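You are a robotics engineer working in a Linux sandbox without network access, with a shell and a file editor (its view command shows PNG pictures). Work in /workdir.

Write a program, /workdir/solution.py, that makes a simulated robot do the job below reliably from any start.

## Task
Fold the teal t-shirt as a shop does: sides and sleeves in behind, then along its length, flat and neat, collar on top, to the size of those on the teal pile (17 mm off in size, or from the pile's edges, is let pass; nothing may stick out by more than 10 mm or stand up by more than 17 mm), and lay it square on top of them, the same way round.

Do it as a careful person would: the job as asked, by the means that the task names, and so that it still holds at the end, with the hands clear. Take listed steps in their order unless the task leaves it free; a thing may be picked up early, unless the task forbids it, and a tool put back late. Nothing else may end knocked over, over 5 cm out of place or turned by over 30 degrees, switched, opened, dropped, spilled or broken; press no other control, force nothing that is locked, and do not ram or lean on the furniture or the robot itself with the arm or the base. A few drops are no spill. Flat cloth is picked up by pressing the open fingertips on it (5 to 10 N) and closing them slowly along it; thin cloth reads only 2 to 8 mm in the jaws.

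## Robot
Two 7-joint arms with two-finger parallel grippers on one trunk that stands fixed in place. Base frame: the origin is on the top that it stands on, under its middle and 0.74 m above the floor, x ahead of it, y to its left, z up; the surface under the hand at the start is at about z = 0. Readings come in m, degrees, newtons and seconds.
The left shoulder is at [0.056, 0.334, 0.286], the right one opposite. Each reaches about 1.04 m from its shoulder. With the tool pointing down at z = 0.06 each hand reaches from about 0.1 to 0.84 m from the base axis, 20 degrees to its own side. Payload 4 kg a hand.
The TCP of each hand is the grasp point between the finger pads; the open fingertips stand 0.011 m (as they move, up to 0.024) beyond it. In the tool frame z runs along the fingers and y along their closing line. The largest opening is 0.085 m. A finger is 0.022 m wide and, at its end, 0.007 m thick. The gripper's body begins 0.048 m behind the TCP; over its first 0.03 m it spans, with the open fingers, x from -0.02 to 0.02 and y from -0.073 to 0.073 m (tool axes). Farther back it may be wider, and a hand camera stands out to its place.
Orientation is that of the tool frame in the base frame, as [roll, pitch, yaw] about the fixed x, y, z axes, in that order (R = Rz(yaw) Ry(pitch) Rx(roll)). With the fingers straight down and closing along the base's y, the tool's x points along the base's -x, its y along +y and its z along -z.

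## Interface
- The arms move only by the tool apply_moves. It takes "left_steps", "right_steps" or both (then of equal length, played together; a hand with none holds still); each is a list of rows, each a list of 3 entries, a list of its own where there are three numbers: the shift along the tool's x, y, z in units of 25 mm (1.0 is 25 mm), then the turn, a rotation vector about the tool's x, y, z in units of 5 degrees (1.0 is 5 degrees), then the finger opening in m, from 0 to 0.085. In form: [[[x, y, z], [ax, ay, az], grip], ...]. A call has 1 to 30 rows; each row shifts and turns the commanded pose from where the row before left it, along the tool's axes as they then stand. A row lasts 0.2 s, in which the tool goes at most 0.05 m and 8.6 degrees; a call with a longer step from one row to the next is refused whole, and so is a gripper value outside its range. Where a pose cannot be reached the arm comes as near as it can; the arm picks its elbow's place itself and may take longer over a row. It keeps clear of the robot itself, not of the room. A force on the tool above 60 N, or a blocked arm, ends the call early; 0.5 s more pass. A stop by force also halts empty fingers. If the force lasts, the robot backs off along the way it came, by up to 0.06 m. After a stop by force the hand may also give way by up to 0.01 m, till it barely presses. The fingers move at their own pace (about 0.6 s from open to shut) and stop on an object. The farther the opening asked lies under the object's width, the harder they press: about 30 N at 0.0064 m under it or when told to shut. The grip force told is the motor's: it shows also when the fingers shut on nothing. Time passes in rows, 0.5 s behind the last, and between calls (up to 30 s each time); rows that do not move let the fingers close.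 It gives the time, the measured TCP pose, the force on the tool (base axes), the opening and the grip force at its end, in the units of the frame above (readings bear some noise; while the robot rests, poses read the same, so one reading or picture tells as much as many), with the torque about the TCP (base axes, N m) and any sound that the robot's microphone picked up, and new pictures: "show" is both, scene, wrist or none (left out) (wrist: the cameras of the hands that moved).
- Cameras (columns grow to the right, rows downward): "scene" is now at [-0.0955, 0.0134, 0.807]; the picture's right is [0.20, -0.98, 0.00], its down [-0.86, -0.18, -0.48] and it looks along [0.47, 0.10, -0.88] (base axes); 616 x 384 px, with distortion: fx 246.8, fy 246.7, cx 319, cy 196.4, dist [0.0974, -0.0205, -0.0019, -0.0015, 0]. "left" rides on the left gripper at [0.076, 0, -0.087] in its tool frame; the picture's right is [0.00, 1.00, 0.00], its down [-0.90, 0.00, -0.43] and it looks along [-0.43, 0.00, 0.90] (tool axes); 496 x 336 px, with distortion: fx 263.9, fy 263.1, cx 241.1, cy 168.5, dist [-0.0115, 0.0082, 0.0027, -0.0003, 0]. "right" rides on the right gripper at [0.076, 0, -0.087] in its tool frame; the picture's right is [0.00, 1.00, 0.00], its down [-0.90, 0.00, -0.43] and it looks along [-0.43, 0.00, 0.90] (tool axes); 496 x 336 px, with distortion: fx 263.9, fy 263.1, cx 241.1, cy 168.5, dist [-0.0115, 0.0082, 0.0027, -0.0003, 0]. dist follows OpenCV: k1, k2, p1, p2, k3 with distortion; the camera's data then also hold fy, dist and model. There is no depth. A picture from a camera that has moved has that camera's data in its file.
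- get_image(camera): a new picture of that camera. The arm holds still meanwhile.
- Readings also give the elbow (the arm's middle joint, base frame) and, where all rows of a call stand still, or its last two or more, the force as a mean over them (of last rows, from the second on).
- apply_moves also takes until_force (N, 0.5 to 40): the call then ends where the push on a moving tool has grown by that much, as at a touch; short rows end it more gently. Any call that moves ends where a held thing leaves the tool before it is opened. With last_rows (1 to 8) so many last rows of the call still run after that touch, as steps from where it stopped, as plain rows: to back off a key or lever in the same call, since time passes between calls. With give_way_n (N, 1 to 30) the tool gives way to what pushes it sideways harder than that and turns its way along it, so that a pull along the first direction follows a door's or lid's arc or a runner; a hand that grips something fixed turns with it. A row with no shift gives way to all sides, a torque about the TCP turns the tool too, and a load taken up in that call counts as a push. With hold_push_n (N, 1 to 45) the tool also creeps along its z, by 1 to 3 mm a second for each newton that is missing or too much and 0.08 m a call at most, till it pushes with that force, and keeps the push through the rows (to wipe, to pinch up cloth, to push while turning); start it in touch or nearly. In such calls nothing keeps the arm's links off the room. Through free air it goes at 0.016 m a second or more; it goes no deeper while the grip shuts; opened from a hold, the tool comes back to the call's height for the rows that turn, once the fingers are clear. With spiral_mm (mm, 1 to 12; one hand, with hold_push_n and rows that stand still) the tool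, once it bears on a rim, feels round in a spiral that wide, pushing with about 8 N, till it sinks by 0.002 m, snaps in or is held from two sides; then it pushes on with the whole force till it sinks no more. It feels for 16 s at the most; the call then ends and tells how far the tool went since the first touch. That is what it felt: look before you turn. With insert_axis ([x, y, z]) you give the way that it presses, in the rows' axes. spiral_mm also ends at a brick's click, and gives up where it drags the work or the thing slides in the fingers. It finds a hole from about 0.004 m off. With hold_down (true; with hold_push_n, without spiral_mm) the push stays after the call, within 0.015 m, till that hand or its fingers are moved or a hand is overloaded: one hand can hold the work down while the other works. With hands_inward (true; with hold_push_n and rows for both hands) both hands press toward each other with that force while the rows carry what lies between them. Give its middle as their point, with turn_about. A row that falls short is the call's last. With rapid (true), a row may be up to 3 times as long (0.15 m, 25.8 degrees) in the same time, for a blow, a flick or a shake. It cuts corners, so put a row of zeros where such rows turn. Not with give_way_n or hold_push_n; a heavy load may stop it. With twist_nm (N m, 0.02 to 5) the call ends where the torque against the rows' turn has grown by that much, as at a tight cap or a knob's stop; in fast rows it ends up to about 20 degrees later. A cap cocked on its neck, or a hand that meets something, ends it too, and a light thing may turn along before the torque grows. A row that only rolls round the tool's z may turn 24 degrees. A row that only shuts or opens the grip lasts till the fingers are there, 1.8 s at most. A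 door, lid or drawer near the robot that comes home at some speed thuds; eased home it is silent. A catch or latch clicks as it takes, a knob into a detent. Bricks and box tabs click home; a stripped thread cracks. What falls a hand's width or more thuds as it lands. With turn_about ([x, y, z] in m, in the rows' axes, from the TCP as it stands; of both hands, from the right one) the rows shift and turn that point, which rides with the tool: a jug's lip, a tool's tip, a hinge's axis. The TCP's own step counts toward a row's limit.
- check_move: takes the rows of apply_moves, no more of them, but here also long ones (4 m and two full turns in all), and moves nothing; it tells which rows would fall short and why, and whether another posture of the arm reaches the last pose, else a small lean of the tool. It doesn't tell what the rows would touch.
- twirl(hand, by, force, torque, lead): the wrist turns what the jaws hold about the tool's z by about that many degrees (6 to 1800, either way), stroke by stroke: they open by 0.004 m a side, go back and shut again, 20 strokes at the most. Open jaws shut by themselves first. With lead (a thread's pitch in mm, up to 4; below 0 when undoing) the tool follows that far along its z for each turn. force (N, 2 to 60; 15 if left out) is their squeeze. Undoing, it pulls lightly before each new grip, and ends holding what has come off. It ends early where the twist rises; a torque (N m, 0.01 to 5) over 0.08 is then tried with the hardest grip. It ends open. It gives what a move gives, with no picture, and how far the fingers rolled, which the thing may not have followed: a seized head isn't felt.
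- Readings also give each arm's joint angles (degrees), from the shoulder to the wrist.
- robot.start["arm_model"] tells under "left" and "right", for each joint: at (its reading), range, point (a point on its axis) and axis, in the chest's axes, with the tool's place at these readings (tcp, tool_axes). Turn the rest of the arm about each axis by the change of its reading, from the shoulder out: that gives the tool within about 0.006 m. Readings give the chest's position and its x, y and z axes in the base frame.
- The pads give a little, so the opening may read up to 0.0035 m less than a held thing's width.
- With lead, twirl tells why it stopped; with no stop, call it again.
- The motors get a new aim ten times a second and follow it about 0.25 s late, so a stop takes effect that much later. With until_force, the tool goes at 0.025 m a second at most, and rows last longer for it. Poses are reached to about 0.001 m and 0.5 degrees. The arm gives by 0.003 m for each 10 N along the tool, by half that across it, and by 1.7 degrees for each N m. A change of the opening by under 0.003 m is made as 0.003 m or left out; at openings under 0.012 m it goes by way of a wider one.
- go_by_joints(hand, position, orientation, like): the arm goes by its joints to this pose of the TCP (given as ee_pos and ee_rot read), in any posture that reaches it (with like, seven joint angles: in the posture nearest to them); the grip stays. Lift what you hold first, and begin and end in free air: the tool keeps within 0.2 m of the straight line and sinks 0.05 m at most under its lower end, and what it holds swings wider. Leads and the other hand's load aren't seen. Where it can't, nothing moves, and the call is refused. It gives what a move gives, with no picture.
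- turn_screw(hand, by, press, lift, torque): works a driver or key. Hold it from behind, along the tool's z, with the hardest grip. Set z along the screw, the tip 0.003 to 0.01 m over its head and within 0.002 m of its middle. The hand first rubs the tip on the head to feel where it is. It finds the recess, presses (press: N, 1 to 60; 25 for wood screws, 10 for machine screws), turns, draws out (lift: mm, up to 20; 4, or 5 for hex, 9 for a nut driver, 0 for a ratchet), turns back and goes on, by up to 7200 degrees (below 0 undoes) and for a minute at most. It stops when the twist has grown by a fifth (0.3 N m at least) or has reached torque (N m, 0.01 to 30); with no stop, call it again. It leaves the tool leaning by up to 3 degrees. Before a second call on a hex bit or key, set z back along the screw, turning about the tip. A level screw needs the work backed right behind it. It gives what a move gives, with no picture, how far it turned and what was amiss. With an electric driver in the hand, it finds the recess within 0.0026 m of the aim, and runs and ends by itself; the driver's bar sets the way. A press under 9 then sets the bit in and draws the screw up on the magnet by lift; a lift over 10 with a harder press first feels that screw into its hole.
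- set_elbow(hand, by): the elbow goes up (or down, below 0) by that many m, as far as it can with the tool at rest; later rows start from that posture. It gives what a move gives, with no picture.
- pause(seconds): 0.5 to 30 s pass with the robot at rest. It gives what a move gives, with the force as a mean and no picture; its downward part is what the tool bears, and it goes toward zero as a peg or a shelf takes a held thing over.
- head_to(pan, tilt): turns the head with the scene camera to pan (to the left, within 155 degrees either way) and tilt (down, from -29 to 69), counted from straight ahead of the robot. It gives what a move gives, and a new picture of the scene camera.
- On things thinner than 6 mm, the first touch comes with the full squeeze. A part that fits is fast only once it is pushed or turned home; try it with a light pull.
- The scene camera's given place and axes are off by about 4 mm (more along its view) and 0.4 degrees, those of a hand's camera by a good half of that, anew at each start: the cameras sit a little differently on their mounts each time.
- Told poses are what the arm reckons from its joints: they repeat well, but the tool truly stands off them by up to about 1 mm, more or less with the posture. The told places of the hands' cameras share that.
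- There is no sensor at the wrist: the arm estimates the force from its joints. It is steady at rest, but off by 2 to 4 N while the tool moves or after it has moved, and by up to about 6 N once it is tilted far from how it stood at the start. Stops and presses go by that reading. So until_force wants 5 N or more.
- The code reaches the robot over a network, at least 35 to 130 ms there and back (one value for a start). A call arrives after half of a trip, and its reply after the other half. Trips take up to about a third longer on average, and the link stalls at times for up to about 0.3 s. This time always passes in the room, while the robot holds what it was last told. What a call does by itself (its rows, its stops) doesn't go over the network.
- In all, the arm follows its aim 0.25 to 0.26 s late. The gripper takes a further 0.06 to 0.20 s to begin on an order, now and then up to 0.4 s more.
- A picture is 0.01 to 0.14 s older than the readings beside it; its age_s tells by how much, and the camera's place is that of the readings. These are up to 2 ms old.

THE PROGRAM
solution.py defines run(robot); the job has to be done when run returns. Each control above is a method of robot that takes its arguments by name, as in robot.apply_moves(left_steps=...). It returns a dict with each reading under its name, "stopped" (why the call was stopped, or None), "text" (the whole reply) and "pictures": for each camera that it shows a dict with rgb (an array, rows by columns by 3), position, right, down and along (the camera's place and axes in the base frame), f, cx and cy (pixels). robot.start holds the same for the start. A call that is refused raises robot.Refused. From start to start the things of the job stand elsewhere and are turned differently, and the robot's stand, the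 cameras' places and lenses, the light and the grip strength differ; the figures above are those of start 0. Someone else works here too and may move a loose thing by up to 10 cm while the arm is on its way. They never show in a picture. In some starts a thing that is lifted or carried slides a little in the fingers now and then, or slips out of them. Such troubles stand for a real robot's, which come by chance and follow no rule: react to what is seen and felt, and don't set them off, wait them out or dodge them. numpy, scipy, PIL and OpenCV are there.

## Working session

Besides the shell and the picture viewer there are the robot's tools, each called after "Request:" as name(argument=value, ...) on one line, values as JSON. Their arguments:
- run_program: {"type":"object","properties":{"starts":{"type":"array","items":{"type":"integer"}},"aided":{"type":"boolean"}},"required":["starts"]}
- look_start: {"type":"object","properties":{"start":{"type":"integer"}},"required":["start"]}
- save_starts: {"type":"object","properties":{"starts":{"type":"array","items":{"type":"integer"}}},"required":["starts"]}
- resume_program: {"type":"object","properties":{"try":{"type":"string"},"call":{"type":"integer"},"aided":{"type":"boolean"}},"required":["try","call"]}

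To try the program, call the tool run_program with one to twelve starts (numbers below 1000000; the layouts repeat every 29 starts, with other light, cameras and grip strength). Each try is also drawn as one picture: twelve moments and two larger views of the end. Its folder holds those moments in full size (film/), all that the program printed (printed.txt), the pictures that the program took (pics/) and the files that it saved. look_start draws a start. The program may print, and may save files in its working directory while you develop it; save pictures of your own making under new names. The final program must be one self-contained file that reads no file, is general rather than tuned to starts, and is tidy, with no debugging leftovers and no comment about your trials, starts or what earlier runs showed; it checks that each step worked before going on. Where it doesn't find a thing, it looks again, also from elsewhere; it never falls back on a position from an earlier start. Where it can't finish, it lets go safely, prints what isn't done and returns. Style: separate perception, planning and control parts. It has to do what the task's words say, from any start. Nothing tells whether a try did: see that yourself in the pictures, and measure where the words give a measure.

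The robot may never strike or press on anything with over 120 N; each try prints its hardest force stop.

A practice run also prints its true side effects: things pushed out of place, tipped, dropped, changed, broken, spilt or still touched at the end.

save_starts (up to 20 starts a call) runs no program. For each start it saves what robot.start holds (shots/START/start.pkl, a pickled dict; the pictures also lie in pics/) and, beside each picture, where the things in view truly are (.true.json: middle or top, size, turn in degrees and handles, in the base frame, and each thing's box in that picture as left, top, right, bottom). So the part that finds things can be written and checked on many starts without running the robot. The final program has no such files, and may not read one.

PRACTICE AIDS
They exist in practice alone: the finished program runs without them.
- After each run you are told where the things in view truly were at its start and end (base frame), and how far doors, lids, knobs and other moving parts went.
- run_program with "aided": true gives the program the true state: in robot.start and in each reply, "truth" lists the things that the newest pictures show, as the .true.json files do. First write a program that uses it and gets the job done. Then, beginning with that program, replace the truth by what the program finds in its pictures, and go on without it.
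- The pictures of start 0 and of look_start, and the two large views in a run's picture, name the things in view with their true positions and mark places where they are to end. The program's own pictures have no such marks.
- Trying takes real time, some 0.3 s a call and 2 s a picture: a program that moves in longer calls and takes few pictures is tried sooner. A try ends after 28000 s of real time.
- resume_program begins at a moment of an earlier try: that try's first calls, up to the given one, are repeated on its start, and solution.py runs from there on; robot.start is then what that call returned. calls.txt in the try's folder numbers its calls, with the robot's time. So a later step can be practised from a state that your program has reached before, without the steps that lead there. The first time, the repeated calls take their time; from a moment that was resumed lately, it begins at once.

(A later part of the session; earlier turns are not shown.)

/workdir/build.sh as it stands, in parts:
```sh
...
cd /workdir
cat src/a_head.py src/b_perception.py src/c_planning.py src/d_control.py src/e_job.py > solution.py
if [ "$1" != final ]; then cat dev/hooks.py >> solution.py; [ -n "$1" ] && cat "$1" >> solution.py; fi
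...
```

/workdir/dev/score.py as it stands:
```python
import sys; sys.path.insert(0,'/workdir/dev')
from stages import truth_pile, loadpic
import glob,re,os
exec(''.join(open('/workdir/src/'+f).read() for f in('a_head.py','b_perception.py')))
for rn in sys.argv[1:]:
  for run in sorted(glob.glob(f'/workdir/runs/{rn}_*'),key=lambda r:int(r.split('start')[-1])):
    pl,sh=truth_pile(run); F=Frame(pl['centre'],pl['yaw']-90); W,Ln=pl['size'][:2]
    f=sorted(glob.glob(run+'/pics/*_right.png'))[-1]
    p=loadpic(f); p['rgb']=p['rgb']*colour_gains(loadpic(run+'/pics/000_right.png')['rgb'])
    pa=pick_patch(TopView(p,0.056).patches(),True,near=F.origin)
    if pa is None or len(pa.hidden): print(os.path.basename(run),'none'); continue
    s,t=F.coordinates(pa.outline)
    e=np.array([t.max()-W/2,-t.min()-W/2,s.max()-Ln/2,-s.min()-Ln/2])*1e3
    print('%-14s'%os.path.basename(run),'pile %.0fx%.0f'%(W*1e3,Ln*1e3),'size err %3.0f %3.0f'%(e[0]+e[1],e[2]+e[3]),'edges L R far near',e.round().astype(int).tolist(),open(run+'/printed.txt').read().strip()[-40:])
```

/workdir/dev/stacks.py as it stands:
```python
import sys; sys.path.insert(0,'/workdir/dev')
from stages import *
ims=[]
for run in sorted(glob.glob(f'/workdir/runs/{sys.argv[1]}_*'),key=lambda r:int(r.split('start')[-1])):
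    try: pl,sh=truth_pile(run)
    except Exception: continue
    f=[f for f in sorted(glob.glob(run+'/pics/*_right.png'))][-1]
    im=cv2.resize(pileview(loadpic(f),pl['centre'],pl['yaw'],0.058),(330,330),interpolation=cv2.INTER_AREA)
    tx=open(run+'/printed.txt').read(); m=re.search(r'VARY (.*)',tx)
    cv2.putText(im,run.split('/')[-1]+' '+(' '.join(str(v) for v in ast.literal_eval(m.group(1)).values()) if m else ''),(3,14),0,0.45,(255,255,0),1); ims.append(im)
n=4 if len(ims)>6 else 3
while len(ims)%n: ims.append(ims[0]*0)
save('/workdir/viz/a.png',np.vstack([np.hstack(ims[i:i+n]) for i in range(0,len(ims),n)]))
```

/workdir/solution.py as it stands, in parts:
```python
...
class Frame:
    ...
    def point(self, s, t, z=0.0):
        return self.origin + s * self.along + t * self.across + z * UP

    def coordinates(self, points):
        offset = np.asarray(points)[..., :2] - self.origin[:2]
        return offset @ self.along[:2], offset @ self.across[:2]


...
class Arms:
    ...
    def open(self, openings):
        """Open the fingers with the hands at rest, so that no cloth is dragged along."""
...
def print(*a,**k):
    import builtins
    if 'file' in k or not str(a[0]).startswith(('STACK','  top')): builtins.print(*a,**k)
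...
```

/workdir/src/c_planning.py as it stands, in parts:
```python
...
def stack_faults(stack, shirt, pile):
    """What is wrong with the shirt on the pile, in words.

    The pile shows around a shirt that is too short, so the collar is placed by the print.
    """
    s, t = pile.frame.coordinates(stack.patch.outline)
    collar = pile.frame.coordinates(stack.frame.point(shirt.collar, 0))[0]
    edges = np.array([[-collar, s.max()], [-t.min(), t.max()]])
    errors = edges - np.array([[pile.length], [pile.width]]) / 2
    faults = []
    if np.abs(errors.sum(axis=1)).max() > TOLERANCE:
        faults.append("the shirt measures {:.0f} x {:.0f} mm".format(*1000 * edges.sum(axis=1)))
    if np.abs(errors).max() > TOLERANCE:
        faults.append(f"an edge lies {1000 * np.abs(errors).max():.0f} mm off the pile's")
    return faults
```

Request:
run_program(starts=[0,12,3,8,20,9], aided=true)

```text
start 0: the program ran to its end; ended at 303 s after 135 calls; force stops 0; side effects: none; picture: runs/059_start0/film.png
truly, at the start (base frame, m): teal t-shirt middle [0.376, 0.048, 0.002], its own corners (two of the hem, then the upper outer ends) [[0.608, -0.117, 0.002], [0.607, 0.216, 0.002], [0.26, 0.299, 0.003], [0.262, -0.205, 0.003]], the middle of its top edge [0.173, 0.047, 0.002], 100% lying open; dye lot cards box middle [0.615, 0.435, 0.03], turned -90.0 degrees; purple shade leaf middle [0.436, 0.545, 0.016], turned -91.0 degrees; orange shade leaf middle [0.362, 0.545, 0.016], turned -89.0 degrees; folded teal t-shirt middle [0.528, -0.328, 0.031], turned 85.0 degrees; leaf rest middle [0.325, 0.545, 0.007], turned -90.0 degrees; blue shade leaf middle [0.288, 0.545, 0.016], turned -93.0 degrees; folded teal t-shirt middle [0.518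, -0.327, 0.01], turned 83.0 degrees; yellow shade leaf middle [0.214, 0.545, 0.016], turned -88.0 degrees
truly, at the end (base frame, m): teal t-shirt middle [0.532, -0.325, 0.053], its own corners (two of the hem, then the upper outer ends) [[0.453, -0.338, 0.049], [0.462, -0.299, 0.05], [0.451, -0.354, 0.053], [0.477, -0.264, 0.06]], the middle of its top edge [0.414, -0.323, 0.041], 28% lying open; folded teal t-shirt middle [0.529, -0.328, 0.031], turned 85.0 degrees; folded teal t-shirt middle [0.518, -0.327, 0.01], turned 83.0 degrees; dye lot cards box middle [0.615, 0.435, 0.03], turned -90.0 degrees; purple shade leaf middle [0.436, 0.545, 0.016], turned -91.0 degrees; orange shade leaf middle [0.362, 0.545, 0.016], turned -89.0 degrees; leaf rest middle [0.325, 0.545, 0.007], turned -90.0 degrees; blue shade leaf middle [0.288, 0.545, 0.016], turned -93.0 degrees; yellow shade leaf middle [0.214, 0.545, 0.016], turned -88.0 degrees
VARY {'MODE': 1, 'CUT': 6}
LET GO
LET GO
Not done (the shirt measures 245 x 191 mm): square it with the pile

start 12: the program ran to its end; ended at 262 s after 123 calls; force stops 0; side effects: none; picture: runs/059_start12/film.png
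truly, at the start (base frame, m): teal t-shirt middle [0.39, 0.003, 0.002], its own corners (two of the hem, then the upper outer ends) [[0.629, -0.153, 0.002], [0.613, 0.18, 0.002], [0.263, 0.249, 0.003], [0.287, -0.255, 0.003]], the middle of its top edge [0.187, -0.007, 0.002], 100% lying open; folded teal t-shirt middle [0.409, -0.375, 0.031], turned 100.0 degrees; folded teal t-shirt middle [0.398, -0.387, 0.01], turned 98.0 degrees; dye lot cards box middle [0.615, 0.385, 0.03], turned -90.0 degrees; purple shade leaf middle [0.436, 0.495, 0.016], turned -91.0 degrees; orange shade leaf middle [0.362, 0.495, 0.016], turned -89.0 degrees; leaf rest middle [0.325, 0.495, 0.007], turned -90.0 degrees; blue shade leaf middle [0.288, 0.495, 0.016], turned -93.0 degrees; yellow shade leaf middle [0.214, 0.495, 0.016], turned -88.0 degrees
truly, at the end (base frame, m): teal t-shirt middle [0.404, -0.37, 0.052], its own corners (two of the hem, then the upper outer ends) [[0.328, -0.416, 0.046], [0.324, -0.362, 0.048], [0.361, -0.35, 0.058], [0.347, -0.326, 0.055]], the middle of its top edge [0.292, -0.397, 0.03], 28% lying open; purple shade leaf middle [0.436, 0.495, 0.016], turned -91.0 degrees; orange shade leaf middle [0.362, 0.495, 0.016], turned -89.0 degrees; dye lot cards box middle [0.615, 0.385, 0.03], turned -90.0 degrees; folded teal t-shirt middle [0.409, -0.375, 0.031], turned 100.0 degrees; leaf rest middle [0.325, 0.495, 0.007], turned -90.0 degrees; blue shade leaf middle [0.288, 0.495, 0.016], turned -93.0 degrees; folded teal t-shirt middle [0.398, -0.387, 0.01], turned 98.0 degrees; yellow shade leaf middle [0.214, 0.495, 0.016], turned -88.0 degrees
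VARY {'MODE': 1, 'CUT': 6}
LET GO
The shirt lies folded on the pile.

start 3: the program ran to its end; ended at 294 s after 132 calls; force stops 0; side effects: none; picture: runs/059_start3/film.png
truly, at the start (base frame, m): teal t-shirt middle [0.398, -0.01, 0.002], its own corners (two of the hem, then the upper outer ends) [[0.619, -0.19, 0.002], [0.639, 0.143, 0.002], [0.298, 0.249, 0.003], [0.268, -0.255, 0.003]], the middle of its top edge [0.195, 0.002, 0.002], 100% lying open; folded teal t-shirt middle [0.511, -0.411, 0.031], turned 90.0 degrees; dye lot cards box middle [0.565, 0.385, 0.03], turned -90.0 degrees; folded teal t-shirt middle [0.501, -0.413, 0.01], turned 87.0 degrees; purple shade leaf middle [0.386, 0.495, 0.016], turned -91.0 degrees; orange shade leaf middle [0.312, 0.495, 0.016], turned -89.0 degrees; leaf rest middle [0.275, 0.495, 0.007], turned -90.0 degrees; blue shade leaf middle [0.238, 0.495, 0.016], turned -93.0 degrees
truly, at the end (base frame, m): teal t-shirt middle [0.505, -0.407, 0.052], its own corners (two of the hem, then the upper outer ends) [[0.407, -0.45, 0.043], [0.407, -0.383, 0.047], [0.449, -0.43, 0.054], [0.462, -0.341, 0.059]], the middle of its top edge [0.395, -0.411, 0.039], 28% lying open; dye lot cards box middle [0.565, 0.385, 0.03], turned -90.0 degrees; purple shade leaf middle [0.386, 0.495, 0.016], turned -91.0 degrees; folded teal t-shirt middle [0.512, -0.413, 0.031], turned 91.0 degrees; orange shade leaf middle [0.312, 0.495, 0.016], turned -89.0 degrees; folded teal t-shirt middle [0.501, -0.414, 0.01], turned 87.0 degrees; leaf rest middle [0.275, 0.495, 0.007], turned -90.0 degrees; blue shade leaf middle [0.238, 0.495, 0.016], turned -93.0 degrees
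VARY {'MODE': 2, 'CUT': 10}
LET GO
The shirt lies folded on the pile.

start 8: the program ran to its end; ended at 287 s after 124 calls; force stops 0; side effects: none; picture: runs/059_start8/film.png
truly, at the start (base frame, m): teal t-shirt middle [0.422, 0.1, 0.002], its own corners (two of the hem, then the upper outer ends) [[0.65, -0.071, 0.002], [0.657, 0.262, 0.002], [0.313, 0.355, 0.003], [0.302, -0.15, 0.003]], the middle of its top edge [0.219, 0.104, 0.002], 100% lying open; dye lot cards box middle [0.565, 0.485, 0.03], turned -90.0 degrees; folded teal t-shirt middle [0.501, -0.24, 0.031], turned 101.0 degrees; folded teal t-shirt middle [0.49, -0.252, 0.01], turned 98.0 degrees; purple shade leaf middle [0.386, 0.595, 0.016], turned -91.0 degrees; orange shade leaf middle [0.312, 0.595, 0.016], turned -89.0 degrees; leaf rest middle [0.275, 0.595, 0.007], turned -90.0 degrees; blue shade leaf middle [0.238, 0.595, 0.016], turned -93.0 degrees
truly, at the end (base frame, m): teal t-shirt middle [0.498, -0.237, 0.053], its own corners (two of the hem, then the upper outer ends) [[0.405, -0.269, 0.046], [0.386, -0.216, 0.043], [0.465, -0.297, 0.055], [0.446, -0.19, 0.061]], the middle of its top edge [0.393, -0.274, 0.045], 27% lying open; folded teal t-shirt middle [0.501, -0.239, 0.031], turned 101.0 degrees; dye lot cards box middle [0.565, 0.485, 0.03], turned -90.0 degrees; folded teal t-shirt middle [0.49, -0.252, 0.01], turned 98.0 degrees; purple shade leaf middle [0.386, 0.595, 0.016], turned -91.0 degrees; orange shade leaf middle [0.312, 0.595, 0.016], turned -89.0 degrees; leaf rest middle [0.275, 0.595, 0.007], turned -90.0 degrees; blue shade leaf middle [0.238, 0.595, 0.016], turned -93.0 degrees; yellow shade leaf middle [0.164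, 0.595, 0.016], turned -88.0 degrees
VARY {'MODE': 2, 'CUT': 6}
LET GO
The shirt lies folded on the pile.

start 20: the program ran to its end; ended at 294 s after 128 calls; force stops 0; side effects: none; picture: runs/059_start20/film.png
truly, at the start (base frame, m): teal t-shirt middle [0.469, 0.003, 0.002], its own corners (two of the hem, then the upper outer ends) [[0.699, -0.165, 0.002], [0.702, 0.168, 0.002], [0.356, 0.256, 0.003], [0.352, -0.249, 0.003]], the middle of its top edge [0.266, 0.004, 0.002], 100% lying open; folded teal t-shirt middle [0.496, -0.412, 0.031], turned 85.0 degrees; folded teal t-shirt middle [0.486, -0.41, 0.01], turned 82.0 degrees; dye lot cards box middle [0.615, 0.385, 0.03], turned -90.0 degrees; purple shade leaf middle [0.436, 0.495, 0.016], turned -91.0 degrees; orange shade leaf middle [0.362, 0.495, 0.016], turned -89.0 degrees; leaf rest middle [0.325, 0.495, 0.007], turned -90.0 degrees; blue shade leaf middle [0.288, 0.495, 0.016], turned -93.0 degrees; yellow shade leaf middle [0.214, 0.495, 0.016], turned -88.0 degrees
truly, at the end (base frame, m): teal t-shirt middle [0.495, -0.414, 0.053], its own corners (two of the hem, then the upper outer ends) [[0.396, -0.429, 0.045], [0.397, -0.384, 0.045], [0.459, -0.396, 0.059], [0.445, -0.358, 0.059]], the middle of its top edge [0.384, -0.413, 0.042], 27% lying open; purple shade leaf middle [0.436, 0.495, 0.016], turned -91.0 degrees; orange shade leaf middle [0.362, 0.495, 0.016], turned -89.0 degrees; dye lot cards box middle [0.615, 0.385, 0.03], turned -90.0 degrees; folded teal t-shirt middle [0.497, -0.412, 0.031], turned 85.0 degrees; leaf rest middle [0.325, 0.495, 0.007], turned -90.0 degrees; blue shade leaf middle [0.288, 0.495, 0.016], turned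 -93.0 degrees; folded teal t-shirt middle [0.486, -0.41, 0.01], turned 82.0 degrees; yellow shade leaf middle [0.214, 0.495, 0.016], turned -88.0 degrees
VARY {'MODE': 2, 'CUT': 10}
LET GO
The shirt lies folded on the pile.

start 9: the program ran to its end; ended at 297 s after 132 calls; force stops 0; side effects: none; picture: runs/059_start9/film.png
truly, at the start (base frame, m): teal t-shirt middle [0.412, -0.117, 0.002], its own corners (two of the hem, then the upper outer ends) [[0.639, -0.289, 0.002], [0.648, 0.043, 0.002], [0.304, 0.138, 0.003], [0.291, -0.366, 0.003]], the middle of its top edge [0.209, -0.112, 0.002], 100% lying open; folded teal t-shirt middle [0.57, -0.489, 0.031], turned 94.0 degrees; dye lot cards box middle [0.615, 0.285, 0.03], turned -90.0 degrees; folded teal t-shirt middle [0.558, -0.496, 0.01], turned 92.0 degrees; purple shade leaf middle [0.436, 0.395, 0.016], turned -91.0 degrees; orange shade leaf middle [0.362, 0.395, 0.016], turned -89.0 degrees; leaf rest middle [0.325, 0.395, 0.007], turned -90.0 degrees; blue shade leaf middle [0.288, 0.395, 0.016], turned -93.0 degrees
truly, at the end (base frame, m): teal t-shirt middle [0.574, -0.494, 0.053], its own corners (two of the hem, then the upper outer ends) [[0.486, -0.541, 0.046], [0.477, -0.459, 0.046], [0.531, -0.527, 0.062], [0.523, -0.438, 0.06]], the middle of its top edge [0.461, -0.522, 0.043], 27% lying open; purple shade leaf middle [0.436, 0.395, 0.016], turned -91.0 degrees; orange shade leaf middle [0.362, 0.395, 0.016], turned -89.0 degrees; leaf rest middle [0.325, 0.395, 0.007], turned -90.0 degrees; blue shade leaf middle [0.288, 0.395, 0.016], turned -93.0 degrees; folded teal t-shirt middle [0.571, -0.488, 0.031], turned 93.0 degrees; dye lot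 cards box middle [0.615, 0.285, 0.03], turned -90.0 degrees; folded teal t-shirt middle [0.558, -0.496, 0.01], turned 91.0 degrees; yellow shade leaf middle [0.214, 0.395, 0.016], turned -88.0 degrees; back cover middle [0.41, 0.63, 0.036], turned -90.0 degrees; leaflet middle [0.609, 0.63, 0.133], turned -90.0 degrees; cover rest middle [0.41, 0.63, 0.007], turned -90.0 degrees; binding jig middle [0.305, 0.63, 0.032], turned -90.0 degrees
VARY {'MODE': 3, 'CUT': 10}
LET GO
The shirt lies folded on the pile.
```

```bash
cd /workdir && python3 dev/score.py 059; python3 dev/stacks.py 059; for r in runs/059_*; do echo $(basename $r) $(grep -h -E 'VARY|NOTE ridge' $r/log.txt | uniq | tr '\n' ' ') $(grep -h -E '^  top' $r/log.txt | tail -1); done; grep -h -E '^(STACK|SHIRT|PILE)' runs/059_start0/log.txt | cut -c1-160
```

```text
059_start0     pile 189x229 size err   0   2 edges L R far near [1, -1, 9, -7] s 245 x 191 mm): square it with the pile
059_start3     pile 189x229 size err   0   1 edges L R far near [6, -6, 0, 0] ET GO
The shirt lies folded on the pile.
059_start8     pile 189x229 size err  -1   2 edges L R far near [1, -2, -2, 4] ET GO
The shirt lies folded on the pile.
059_start9     pile 189x229 size err  -4   2 edges L R far near [-8, 4, -1, 3] ET GO
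The shirt lies folded on the pile.
059_start12    pile 189x229 size err  -7  -0 edges L R far near [2, -9, 6, -6] ET GO
The shirt lies folded on the pile.
059_start20    pile 189x229 size err  -2   3 edges L R far near [-3, 1, -1, 3] ET GO
The shirt lies folded on the pile.
059_start0 VARY {'MODE': 1, 'CUT': 6} NOTE ridge 0 NOTE ridge 17 top 72 corners [(102, 78), (-111, 94), (-110, -92), (98, -73)]
059_start12 VARY {'MODE': 1, 'CUT': 6} NOTE ridge 0 NOTE ridge 22 top 70 corners [(90, -79), (94, 79), (-125, 86), (-131, -78)]
059_start20 VARY {'MODE': 2, 'CUT': 10} NOTE ridge 0 NOTE ridge 54 top 73 corners [(94, 82), (-103, 87), (-103, -96), (92, -89)]
059_start3 VARY {'MODE': 2, 'CUT': 10} NOTE ridge 0 NOTE ridge 58 top 71 corners [(92, -81), (88, 84), (-101, 101), (-116, -79)]
059_start8 VARY {'MODE': 2, 'CUT': 6} NOTE ridge 0 NOTE ridge 56 top 73 corners [(100, -78), (86, 83), (-111, 85), (-103, -88)]
059_start9 VARY {'MODE': 3, 'CUT': 10} NOTE ridge 0 NOTE ridge 51 top 73 corners [(104, -75), (92, 81), (-110, 75), (-106, -93)]
PILE [ 0.5333 -0.3287  0.    ] -4.3 0.230 x 0.190 top 0.035
PILE [ 0.5351 -0.3288  0.    ] -4.4 0.226 x 0.188 top 0.041
SHIRT disc [304, 49] hd 0.4 col -135 len 441 L 134 nan nan 164 164 164 146 R 137 nan nan 164 165 164 146 top 0.009 corners [-167, 165, 250, -253]
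SHIRT disc [305, 55] hd 0.5 col -132 len 439 L 93 90 86 87 85 86 86 R 141 nan nan 164 164 163 145 top 0.02 corners [-165, 17, -57, -252]
SHIRT disc [304, 48] hd -0.6 col -126 len 436 L 89 87 86 86 86 86 83 R 82 79 73 72 72 73 71 top 0.023 corners [0, 17, -62, 69]
PILE [ 0.5352 -0.329   0.    ] -4.3 0.226 x 0.188 top 0.041
SHIRT disc [314, 47] hd -0.3 col -129 len 419 L 92 88 85 81 81 83 R 80 77 74 73 74 74 top 0.025 corners [-3, 13, -60, 70]
PILE [ 0.5352 -0.3291  0.    ] -4.4 0.226 x 0.188 top 0.041
STACK s -118..111 t -93..97 disc -3 -3 dh -1.3 | disc [532, -332] hd -5.6 col -114 len 226 L 98 96 87 76 R 91 83 79 68
STACK s -118..116 t -93..103 disc -0 -1 dh -2.0 | disc [535, -330] hd -6.4 col -115 len 229 L 101 95 89 75 R 94 87 80 69
STACK s -117..116 t -94..97 disc 0 -1 dh -1.1 | disc [535, -330] hd -5.5 col -117 len 230 L 96 95 88 75 R 93 87 81 70
```

View /workdir/viz/a.png

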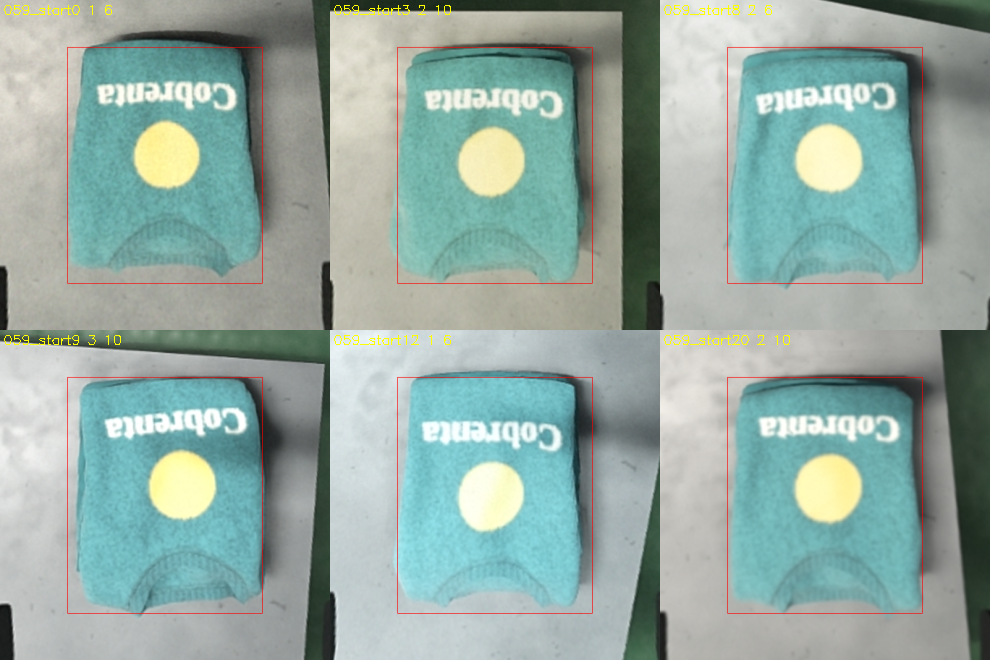

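```bash
cd /workdir && python3 - <<'E'
p='src/c_planning.py'
s=open(p).read()
old='''    collar = pile.frame.coordinates(stack.frame.point(shirt.collar, 0))[0]
'''
new='''    collar = max(s.min(), pile.frame.coordinates(stack.frame.point(shirt.collar, 0))[0])
'''
assert old in s
open(p,'w').write(s.replace(old,new))
E
cp -r src src_v8 && ./build.sh final && cp solution.py dev/final_060.py && awk 'length>100' solution.py; python3 - <<'E'
import re,ast
s=open('/workdir/solution.py').read()
t=ast.parse(s)
names=set()
for n in ast.walk(t):
    if isinstance(n,(ast.FunctionDef,ast.ClassDef)): names.add(n.name)
for n in t.body:
    if isinstance(n,ast.Assign):
        for x in ast.walk(n.targets[0]):
            if isinstance(x,ast.Name): names.add(x.id)
print([n for n in names if len(re.findall(r'\b'+n+r'\b',s))<2])
E
grep -c -i -E 'truth|pickle|DEV' solution.py
```

```text
998 solution.py
[]
0
```

Request:
run_program(starts=[353,1354,22355,356,403357,5358,660359,360,71361,8362,990363,12364])

```text
start 353: the program ran to its end; ended at 236 s after 109 calls; force stops 0; side effects: none; picture: runs/060_start353/film.png
truly, at the start (base frame, m): teal t-shirt middle [0.393, 0.007, 0.002], its own corners (two of the hem, then the upper outer ends) [[0.617, -0.169, 0.002], [0.631, 0.164, 0.002], [0.288, 0.264, 0.003], [0.268, -0.24, 0.003]], the middle of its top edge [0.19, 0.015, 0.002], 100% lying open; folded teal t-shirt middle [0.471, -0.38, 0.031], turned 69.0 degrees; folded teal t-shirt middle [0.461, -0.383, 0.01], turned 67.0 degrees; dye lot cards box middle [0.565, 0.385, 0.03], turned -90.0 degrees; purple shade leaf middle [0.386, 0.495, 0.016], turned -91.0 degrees; orange shade leaf middle [0.312, 0.495, 0.016], turned -89.0 degrees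; leaf rest middle [0.275, 0.495, 0.007], turned -90.0 degrees; blue shade leaf middle [0.238, 0.495, 0.016], turned -93.0 degrees
truly, at the end (base frame, m): teal t-shirt middle [0.474, -0.386, 0.054], its own corners (two of the hem, then the upper outer ends) [[0.366, -0.39, 0.047], [0.401, -0.319, 0.05], [0.448, -0.378, 0.062], [0.443, -0.323, 0.058]], the middle of its top edge [0.368, -0.352, 0.043], 28% lying open; dye lot cards box middle [0.565, 0.385, 0.03], turned -90.0 degrees; purple shade leaf middle [0.386, 0.495, 0.016], turned -91.0 degrees; folded teal t-shirt middle [0.471, -0.38, 0.031], turned 69.0 degrees; orange shade leaf middle [0.312, 0.495, 0.016], turned -89.0 degrees; folded teal t-shirt middle [0.461, -0.383, 0.01], turned 67.0 degrees; leaf rest middle [0.275, 0.495, 0.007], turned -90.0 degrees; blue shade leaf middle [0.238, 0.495, 0.016], turned -93.0 degrees; yellow shade leaf middle [0.164, 0.495, 0.016], turned -88.0 degrees
The shirt lies folded on the pile.

start 1354: the program ran to its end; ended at 240 s after 109 calls; force stops 0; side effects: none; picture: runs/060_start1354/film.png
truly, at the start (base frame, m): teal t-shirt middle [0.469, 0.003, 0.002], its own corners (two of the hem, then the upper outer ends) [[0.699, -0.165, 0.002], [0.702, 0.168, 0.002], [0.356, 0.256, 0.003], [0.352, -0.248, 0.003]], the middle of its top edge [0.266, 0.004, 0.002], 100% lying open; folded teal t-shirt middle [0.496, -0.412, 0.031], turned 85.0 degrees; folded teal t-shirt middle [0.487, -0.41, 0.01], turned 82.0 degrees; dye lot cards box middle [0.615, 0.385, 0.03], turned -90.0 degrees; purple shade leaf middle [0.436, 0.495, 0.016], turned -91.0 degrees; orange shade leaf middle [0.362, 0.495, 0.016], turned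 -89.0 degrees; blue shade leaf middle [0.288, 0.495, 0.016], turned -93.0 degrees; leaf rest middle [0.325, 0.495, 0.007], turned -90.0 degrees
truly, at the end (base frame, m): teal t-shirt middle [0.495, -0.417, 0.053], its own corners (two of the hem, then the upper outer ends) [[0.399, -0.453, 0.047], [0.418, -0.392, 0.051], [0.43, -0.458, 0.059], [0.455, -0.348, 0.057]], the middle of its top edge [0.378, -0.414, 0.04], 27% lying open; purple shade leaf middle [0.436, 0.495, 0.016], turned -91.0 degrees; orange shade leaf middle [0.362, 0.495, 0.016], turned -89.0 degrees; folded teal t-shirt middle [0.497, -0.412, 0.031], turned 85.0 degrees; dye lot cards box middle [0.615, 0.385, 0.03], turned -90.0 degrees; leaf rest middle [0.325, 0.495, 0.007], turned -90.0 degrees; blue shade leaf middle [0.288, 0.495, 0.016], turned -93.0 degrees; folded teal t-shirt middle [0.487, -0.41, 0.01], turned 82.0 degrees; yellow shade leaf middle [0.214, 0.495, 0.016], turned -88.0 degrees
The shirt lies folded on the pile.

start 22355: the program ran to its end; ended at 237 s after 109 calls; force stops 0; side effects: none; picture: runs/060_start22355/film.png
truly, at the start (base frame, m): teal t-shirt middle [0.399, -0.001, 0.002], its own corners (two of the hem, then the upper outer ends) [[0.645, -0.146, 0.002], [0.614, 0.186, 0.002], [0.262, 0.24, 0.003], [0.307, -0.262, 0.003]], the middle of its top edge [0.197, -0.019, 0.002], 100% lying open; folded teal t-shirt middle [0.439, -0.364, 0.031], turned 100.0 degrees; folded teal t-shirt middle [0.428, -0.376, 0.01], turned 98.0 degrees; dye lot cards box middle [0.565, 0.385, 0.03], turned -90.0 degrees
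truly, at the end (base frame, m): teal t-shirt middle [0.442, -0.363, 0.053], its own corners (two of the hem, then the upper outer ends) [[0.351, -0.407, 0.052], [0.349, -0.353, 0.047], [0.395, -0.419, 0.06], [0.386, -0.307, 0.061]], the middle of its top edge [0.331, -0.395, 0.043], 27% lying open; dye lot cards box middle [0.565, 0.385, 0.03], turned -90.0 degrees; purple shade leaf middle [0.386, 0.495, 0.016], turned -91.0 degrees; folded teal t-shirt middle [0.439, -0.364, 0.031], turned 100.0 degrees; orange shade leaf middle [0.312, 0.495, 0.016], turned -89.0 degrees; folded teal t-shirt middle [0.428, -0.376, 0.01], turned 98.0 degrees; leaf rest middle [0.275, 0.495, 0.007], turned -90.0 degrees; blue shade leaf middle [0.238, 0.495, 0.016], turned -93.0 degrees
The shirt lies folded on the pile.

start 356: the program ran to its end; ended at 260 s after 117 calls; force stops 0; side effects: none; picture: runs/060_start356/film.png
truly, at the start (base frame, m): teal t-shirt middle [0.422, 0.1, 0.002], its own corners (two of the hem, then the upper outer ends) [[0.65, -0.071, 0.002], [0.657, 0.262, 0.002], [0.313, 0.355, 0.003], [0.302, -0.15, 0.003]], the middle of its top edge [0.219, 0.104, 0.002], 100% lying open; dye lot cards box middle [0.565, 0.485, 0.03], turned -90.0 degrees; folded teal t-shirt middle [0.501, -0.24, 0.031], turned 101.0 degrees; folded teal t-shirt middle [0.49, -0.252, 0.01], turned 98.0 degrees; purple shade leaf middle [0.386, 0.595, 0.016], turned -91.0 degrees; orange shade leaf middle [0.312, 0.595, 0.016], turned -89.0 degrees; leaf rest middle [0.275, 0.595, 0.007], turned -90.0 degrees; blue shade leaf middle [0.238, 0.595, 0.016], turned -93.0 degrees
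truly, at the end (base frame, m): teal t-shirt middle [0.499, -0.236, 0.053], its own corners (two of the hem, then the upper outer ends) [[0.413, -0.268, 0.056], [0.405, -0.226, 0.048], [0.432, -0.289, 0.052], [0.442, -0.181, 0.063]], the middle of its top edge [0.391, -0.265, 0.041], 27% lying open; folded teal t-shirt middle [0.501, -0.239, 0.031], turned 101.0 degrees; dye lot cards box middle [0.565, 0.485, 0.03], turned -90.0 degrees; folded teal t-shirt middle [0.49, -0.252, 0.01], turned 98.0 degrees; purple shade leaf middle [0.386, 0.595, 0.016], turned -91.0 degrees; orange shade leaf middle [0.312, 0.595, 0.016], turned -89.0 degrees; leaf rest middle [0.275, 0.595, 0.007], turned -90.0 degrees; blue shade leaf middle [0.238, 0.595, 0.016], turned -93.0 degrees; yellow shade leaf middle [0.164, 0.595, 0.016], turned -88.0 degrees
The shirt lies folded on the pile.

start 403357: the program ran to its end; ended at 242 s after 109 calls; force stops 0; side effects: none; picture: runs/060_start403357/film.png
truly, at the start (base frame, m): teal t-shirt middle [0.399, -0.001, 0.002], its own corners (two of the hem, then the upper outer ends) [[0.645, -0.146, 0.002], [0.614, 0.186, 0.002], [0.262, 0.24, 0.003], [0.307, -0.262, 0.003]], the middle of its top edge [0.197, -0.019, 0.002], 100% lying open; folded teal t-shirt middle [0.439, -0.364, 0.031], turned 100.0 degrees; folded teal t-shirt middle [0.428, -0.376, 0.01], turned 98.0 degrees; dye lot cards box middle [0.565, 0.385, 0.03], turned -90.0 degrees; purple shade leaf middle [0.386, 0.495, 0.016], turned -91.0 degrees; orange shade leaf middle [0.312, 0.495, 0.016], turned -89.0 degrees; leaf rest middle [0.275, 0.495, 0.007], turned -90.0 degrees
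truly, at the end (base frame, m): teal t-shirt middle [0.439, -0.363, 0.053], its own corners (two of the hem, then the upper outer ends) [[0.364, -0.401, 0.051], [0.35, -0.333, 0.05], [0.394, -0.376, 0.059], [0.365, -0.322, 0.062]], the middle of its top edge [0.332, -0.399, 0.044], 28% lying open; dye lot cards box middle [0.565, 0.385, 0.03], turned -90.0 degrees; purple shade leaf middle [0.386, 0.495, 0.016], turned -91.0 degrees; folded teal t-shirt middle [0.439, -0.364, 0.031], turned 100.0 degrees; orange shade leaf middle [0.312, 0.495, 0.016], turned -89.0 degrees; folded teal t-shirt middle [0.428, -0.376, 0.01], turned 98.0 degrees; leaf rest middle [0.275, 0.495, 0.007], turned -90.0 degrees; blue shade leaf middle [0.238, 0.495, 0.016], turned -93.0 degrees; yellow shade leaf middle [0.164, 0.495, 0.016], turned -88.0 degrees
The shirt lies folded on the pile.

start 5358: the program ran to its end; ended at 255 s after 115 calls; force stops 0; side effects: none; picture: runs/060_start5358/film.png
truly, at the start (base frame, m): teal t-shirt middle [0.373, -0.019, 0.002], its own corners (two of the hem, then the upper outer ends) [[0.601, -0.19, 0.002], [0.607, 0.143, 0.002], [0.263, 0.235, 0.003], [0.254, -0.269, 0.003]], the middle of its top edge [0.17, -0.015, 0.002], 100% lying open; folded teal t-shirt middle [0.485, -0.362, 0.031], turned 75.0 degrees; dye lot cards box middle [0.565, 0.385, 0.03], turned -90.0 degrees; folded teal t-shirt middle [0.475, -0.362, 0.01], turned 73.0 degrees; purple shade leaf middle [0.386, 0.495, 0.016], turned -91.0 degrees; orange shade leaf middle [0.312, 0.495, 0.016], turned -89.0 degrees; leaf rest middle [0.275, 0.495, 0.007], turned -90.0 degrees; blue shade leaf middle [0.238, 0.495, 0.016], turned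 -93.0 degrees
truly, at the end (base frame, m): teal t-shirt middle [0.485, -0.367, 0.053], its own corners (two of the hem, then the upper outer ends) [[0.41, -0.377, 0.043], [0.403, -0.319, 0.046], [0.431, -0.395, 0.06], [0.425, -0.324, 0.059]], the middle of its top edge [0.375, -0.342, 0.043], 28% lying open; dye lot cards box middle [0.565, 0.385, 0.03], turned -90.0 degrees; purple shade leaf middle [0.386, 0.495, 0.016], turned -91.0 degrees; folded teal t-shirt middle [0.485, -0.362, 0.031], turned 75.0 degrees; orange shade leaf middle [0.312, 0.495, 0.016], turned -89.0 degrees; folded teal t-shirt middle [0.475, -0.362, 0.01], turned 73.0 degrees; leaf rest middle [0.275, 0.495, 0.007], turned -90.0 degrees; blue shade leaf middle [0.238, 0.495, 0.016], turned -93.0 degrees
The shirt lies folded on the pile.

start 660359: the program ran to its end; ended at 240 s after 109 calls; force stops 0; side effects: none; picture: runs/060_start660359/film.png
truly, at the start (base frame, m): teal t-shirt middle [0.376, 0.048, 0.002], its own corners (two of the hem, then the upper outer ends) [[0.608, -0.117, 0.002], [0.607, 0.216, 0.002], [0.26, 0.299, 0.003], [0.262, -0.205, 0.003]], the middle of its top edge [0.173, 0.047, 0.002], 100% lying open; dye lot cards box middle [0.615, 0.435, 0.03], turned -90.0 degrees; folded teal t-shirt middle [0.528, -0.328, 0.031], turned 85.0 degrees; purple shade leaf middle [0.436, 0.545, 0.016], turned -91.0 degrees; folded teal t-shirt middle [0.518, -0.327, 0.01], turned 83.0 degrees; orange shade leaf middle [0.362, 0.545, 0.016], turned -89.0 degrees; leaf rest middle [0.325, 0.545, 0.007], turned -90.0 degrees; blue shade leaf middle [0.288, 0.545, 0.016], turned -93.0 degrees
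truly, at the end (base frame, m): teal t-shirt middle [0.528, -0.33, 0.054], its own corners (two of the hem, then the upper outer ends) [[0.441, -0.339, 0.045], [0.435, -0.286, 0.046], [0.487, -0.35, 0.054], [0.492, -0.262, 0.06]], the middle of its top edge [0.412, -0.33, 0.041], 26% lying open; folded teal t-shirt middle [0.529, -0.328, 0.031], turned 85.0 degrees; dye lot cards box middle [0.615, 0.435, 0.03], turned -90.0 degrees; purple shade leaf middle [0.436, 0.545, 0.016], turned -91.0 degrees; folded teal t-shirt middle [0.518, -0.327, 0.01], turned 83.0 degrees; orange shade leaf middle [0.362, 0.545, 0.016], turned -89.0 degrees; leaf rest middle [0.325, 0.545, 0.007], turned -90.0 degrees; blue shade leaf middle [0.288, 0.545, 0.016], turned -93.0 degrees; yellow shade leaf middle [0.214, 0.545, 0.016], turned -88.0 degrees
The shirt lies folded on the pile.

start 360: the program ran to its end; ended at 262 s after 117 calls; force stops 0; side effects: none; picture: runs/060_start360/film.png
truly, at the start (base frame, m): teal t-shirt middle [0.39, 0.003, 0.002], its own corners (two of the hem, then the upper outer ends) [[0.629, -0.153, 0.002], [0.613, 0.18, 0.002], [0.263, 0.249, 0.003], [0.287, -0.255, 0.003]], the middle of its top edge [0.187, -0.007, 0.002], 100% lying open; folded teal t-shirt middle [0.409, -0.375, 0.031], turned 100.0 degrees; dye lot cards box middle [0.615, 0.385, 0.03], turned -90.0 degrees; folded teal t-shirt middle [0.398, -0.387, 0.01], turned 98.0 degrees; purple shade leaf middle [0.436, 0.495, 0.016], turned -91.0 degrees; orange shade leaf middle [0.362, 0.495, 0.016], turned -89.0 degrees; leaf rest middle [0.325, 0.495, 0.007], turned -90.0 degrees; blue shade leaf middle [0.288, 0.495, 0.016], turned -93.0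 degrees; yellow shade leaf middle [0.214, 0.495, 0.016], turned -88.0 degrees
truly, at the end (base frame, m): teal t-shirt middle [0.409, -0.377, 0.053], its own corners (two of the hem, then the upper outer ends) [[0.319, -0.437, 0.046], [0.325, -0.377, 0.05], [0.354, -0.406, 0.056], [0.351, -0.341, 0.06]], the middle of its top edge [0.301, -0.403, 0.043], 28% lying open; purple shade leaf middle [0.436, 0.495, 0.016], turned -91.0 degrees; orange shade leaf middle [0.362, 0.495, 0.016], turned -89.0 degrees; dye lot cards box middle [0.615, 0.385, 0.03], turned -90.0 degrees; folded teal t-shirt middle [0.41, -0.375, 0.031], turned 100.0 degrees; leaf rest middle [0.325, 0.495, 0.007], turned -90.0 degrees; blue shade leaf middle [0.288, 0.495, 0.016], turned -93.0 degrees; folded teal t-shirt middle [0.398, -0.387, 0.01], turned 98.0 degrees; yellow shade leaf middle [0.214, 0.495, 0.016], turned -88.0 degrees
The shirt lies folded on the pile.

start 71361: the program ran to its end; ended at 256 s after 117 calls; force stops 0; side effects: none; picture: runs/060_start71361/film.png
truly, at the start (base frame, m): teal t-shirt middle [0.338, -0.015, 0.002], its own corners (two of the hem, then the upper outer ends) [[0.576, -0.173, 0.002], [0.563, 0.16, 0.002], [0.214, 0.232, 0.003], [0.233, -0.272, 0.003]], the middle of its top edge [0.135, -0.023, 0.002], 100% lying open; folded teal t-shirt middle [0.481, -0.388, 0.031], turned 87.0 degrees; folded teal t-shirt middle [0.471, -0.388, 0.01], turned 84.0 degrees; dye lot cards box middle [0.565, 0.385, 0.03], turned -90.0 degrees; purple shade leaf middle [0.386, 0.495, 0.016], turned -91.0 degrees; orange shade leaf middle [0.312, 0.495, 0.016], turned -89.0 degrees; leaf rest middle [0.275, 0.495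, 0.007], turned -90.0 degrees; blue shade leaf middle [0.238, 0.495, 0.016], turned -93.0 degrees
truly, at the end (base frame, m): teal t-shirt middle [0.484, -0.385, 0.053], its own corners (two of the hem, then the upper outer ends) [[0.415, -0.39, 0.051], [0.401, -0.344, 0.046], [0.419, -0.415, 0.053], [0.42, -0.322, 0.059]], the middle of its top edge [0.364, -0.382, 0.039], 28% lying open; dye lot cards box middle [0.565, 0.385, 0.03], turned -90.0 degrees; purple shade leaf middle [0.386, 0.495, 0.016], turned -91.0 degrees; folded teal t-shirt middle [0.481, -0.388, 0.031], turned 87.0 degrees; orange shade leaf middle [0.312, 0.495, 0.016], turned -89.0 degrees; folded teal t-shirt middle [0.471, -0.388, 0.01], turned 84.0 degrees; leaf rest middle [0.275, 0.495, 0.007], turned -90.0 degrees; blue shade leaf middle [0.238, 0.495, 0.016], turned -93.0 degrees; yellow shade leaf middle [0.164, 0.495, 0.016], turned -88.0 degrees
The shirt lies folded on the pile.

start 8362: the program ran to its end; ended at 234 s after 109 calls; force stops 0; side effects: none; picture: runs/060_start8362/film.png
truly, at the start (base frame, m): teal t-shirt middle [0.364, -0.059, 0.002], its own corners (two of the hem, then the upper outer ends) [[0.604, -0.214, 0.002], [0.587, 0.119, 0.002], [0.237, 0.187, 0.003], [0.262, -0.317, 0.003]], the middle of its top edge [0.161, -0.07, 0.002], 100% lying open; folded teal t-shirt middle [0.466, -0.428, 0.031], turned 109.0 degrees; folded teal t-shirt middle [0.457, -0.438, 0.01], turned 106.0 degrees; dye lot cards box middle [0.565, 0.335, 0.03], turned -90.0 degrees; purple shade leaf middle [0.386, 0.445, 0.016], turned -91.0 degrees; orange shade leaf middle [0.312, 0.445, 0.016], turned -89.0 degrees; leaf rest middle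 [0.275, 0.445, 0.007], turned -90.0 degrees; blue shade leaf middle [0.238, 0.445, 0.016], turned -93.0 degrees
truly, at the end (base frame, m): teal t-shirt middle [0.468, -0.428, 0.053], its own corners (two of the hem, then the upper outer ends) [[0.381, -0.496, 0.046], [0.383, -0.422, 0.05], [0.42, -0.488, 0.057], [0.404, -0.383, 0.064]], the middle of its top edge [0.359, -0.47, 0.042], 27% lying open; purple shade leaf middle [0.386, 0.445, 0.016], turned -91.0 degrees; dye lot cards box middle [0.565, 0.335, 0.03], turned -90.0 degrees; orange shade leaf middle [0.312, 0.445, 0.016], turned -89.0 degrees; folded teal t-shirt middle [0.466, -0.428, 0.031], turned 109.0 degrees; leaf rest middle [0.275, 0.445, 0.007], turned -90.0 degrees; blue shade leaf middle [0.238, 0.445, 0.016], turned -93.0 degrees; folded teal t-shirt middle [0.457, -0.438, 0.01], turned 106.0 degrees; yellow shade leaf middle [0.164, 0.445, 0.016], turned -88.0 degrees; leaflet middle [0.559, 0.68, 0.133], turned -90.0 degrees; back cover middle [0.36, 0.68, 0.036], turned -90.0 degrees; cover rest middle [0.36, 0.68, 0.007], turned -90.0 degrees
The shirt lies folded on the pile.

start 990363: the program ran to its end; ended at 255 s after 117 calls; force stops 0; side effects: none; picture: runs/060_start990363/film.png
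truly, at the start (base frame, m): teal t-shirt middle [0.357, 0.009, 0.002], its own corners (two of the hem, then the upper outer ends) [[0.591, -0.154, 0.002], [0.586, 0.179, 0.002], [0.238, 0.259, 0.003], [0.246, -0.245, 0.003]], the middle of its top edge [0.154, 0.006, 0.002], 100% lying open; dye lot cards box middle [0.565, 0.385, 0.03], turned -90.0 degrees; folded teal t-shirt middle [0.355, -0.377, 0.031], turned 105.0 degrees; folded teal t-shirt middle [0.345, -0.389, 0.01], turned 102.0 degrees; purple shade leaf middle [0.386, 0.495, 0.016], turned -91.0 degrees; orange shade leaf middle [0.312, 0.495, 0.016], turned -89.0 degrees; leaf rest middle [0.275, 0.495, 0.007], turned -90.0 degrees; blue shade leaf middle [0.238, 0.495, 0.016], turned -93.0 degrees
truly, at the end (base frame, m): teal t-shirt middle [0.356, -0.373, 0.053], its own corners (two of the hem, then the upper outer ends) [[0.266, -0.444, 0.043], [0.252, -0.344, 0.046], [0.321, -0.408, 0.05], [0.298, -0.323, 0.057]], the middle of its top edge [0.251, -0.414, 0.043], 28% lying open; dye lot cards box middle [0.565, 0.385, 0.03], turned -90.0 degrees; purple shade leaf middle [0.386, 0.495, 0.016], turned -91.0 degrees; folded teal t-shirt middle [0.355, -0.377, 0.031], turned 105.0 degrees; orange shade leaf middle [0.312, 0.495, 0.016], turned -89.0 degrees; folded teal t-shirt middle [0.345, -0.389, 0.01], turned 102.0 degrees; leaf rest middle [0.275, 0.495, 0.007], turned -90.0 degrees; blue shade leaf middle [0.238, 0.495, 0.016], turned -93.0 degrees
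The shirt lies folded on the pile.

start 12364: the program ran to its end; ended at 252 s after 117 calls; force stops 0; side effects: none; picture: runs/060_start12364/film.png
truly, at the start (base frame, m): teal t-shirt middle [0.364, -0.059, 0.002], its own corners (two of the hem, then the upper outer ends) [[0.603, -0.214, 0.002], [0.587, 0.119, 0.002], [0.237, 0.187, 0.003], [0.262, -0.317, 0.003]], the middle of its top edge [0.161, -0.07, 0.002], 100% lying open; folded teal t-shirt middle [0.465, -0.428, 0.031], turned 109.0 degrees; folded teal t-shirt middle [0.457, -0.438, 0.01], turned 106.0 degrees; dye lot cards box middle [0.565, 0.335, 0.03], turned -90.0 degrees
truly, at the end (base frame, m): teal t-shirt middle [0.466, -0.429, 0.053], its own corners (two of the hem, then the upper outer ends) [[0.39, -0.482, 0.052], [0.372, -0.429, 0.048], [0.411, -0.44, 0.06], [0.406, -0.404, 0.055]], the middle of its top edge [0.366, -0.484, 0.042], 28% lying open; dye lot cards box middle [0.565, 0.335, 0.03], turned -90.0 degrees; purple shade leaf middle [0.386, 0.445, 0.016], turned -91.0 degrees; orange shade leaf middle [0.312, 0.445, 0.016], turned -89.0 degrees; folded teal t-shirt middle [0.466, -0.428, 0.031], turned 108.0 degrees; leaf rest middle [0.275, 0.445, 0.007], turned -90.0 degrees; blue shade leaf middle [0.238, 0.445, 0.016], turned -93.0 degrees; folded teal t-shirt middle [0.457, -0.438, 0.01], turned 106.0 degrees; yellow shade leaf middle [0.164, 0.445, 0.016], turned -88.0 degrees; leaflet middle [0.559, 0.68, 0.133], turned -90.0 degrees; back cover middle [0.36, 0.68, 0.036], turned -90.0 degrees; cover rest middle [0.36, 0.68, 0.007], turned -90.0 degrees
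The shirt lies folded on the pile.
```

```bash
cd /workdir && cmp solution.py dev/final_060.py && echo same; python3 dev/score.py 060; python3 dev/stacks.py 060
```

```text
same
060_start353   pile 189x229 size err   1   1 edges L R far near [-7, 8, 3, -2] The shirt lies folded on the pile.
060_start356   pile 189x229 size err  -8  -4 edges L R far near [2, -10, -2, -2] The shirt lies folded on the pile.
060_start360   pile 189x229 size err   5   3 edges L R far near [-1, 6, -2, 5] The shirt lies folded on the pile.
060_start1354  pile 189x229 size err  -2  -2 edges L R far near [-5, 3, -2, 0] The shirt lies folded on the pile.
060_start5358  pile 189x229 size err   5  -0 edges L R far near [-5, 10, 0, 0] The shirt lies folded on the pile.
060_start8362  pile 189x229 size err   6   1 edges L R far near [7, -1, 1, 1] The shirt lies folded on the pile.
060_start12364 pile 189x229 size err   2  -1 edges L R far near [2, 0, 2, -3] The shirt lies folded on the pile.
060_start22355 pile 189x229 size err  -2   0 edges L R far near [1, -4, 3, -3] The shirt lies folded on the pile.
060_start71361 pile 189x229 size err  -9   3 edges L R far near [-1, -8, 9, -6] The shirt lies folded on the pile.
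060_start403357 pile 189x229 size err  10   1 edges L R far near [4, 6, 1, 0] The shirt lies folded on the pile.
060_start660359 pile 189x229 size err -14   3 edges L R far near [-10, -3, -2, 6] The shirt lies folded on the pile.
060_start990363 pile 189x229 size err   2  -4 edges L R far near [7, -5, -2, -2] The shirt lies folded on the pile.
```

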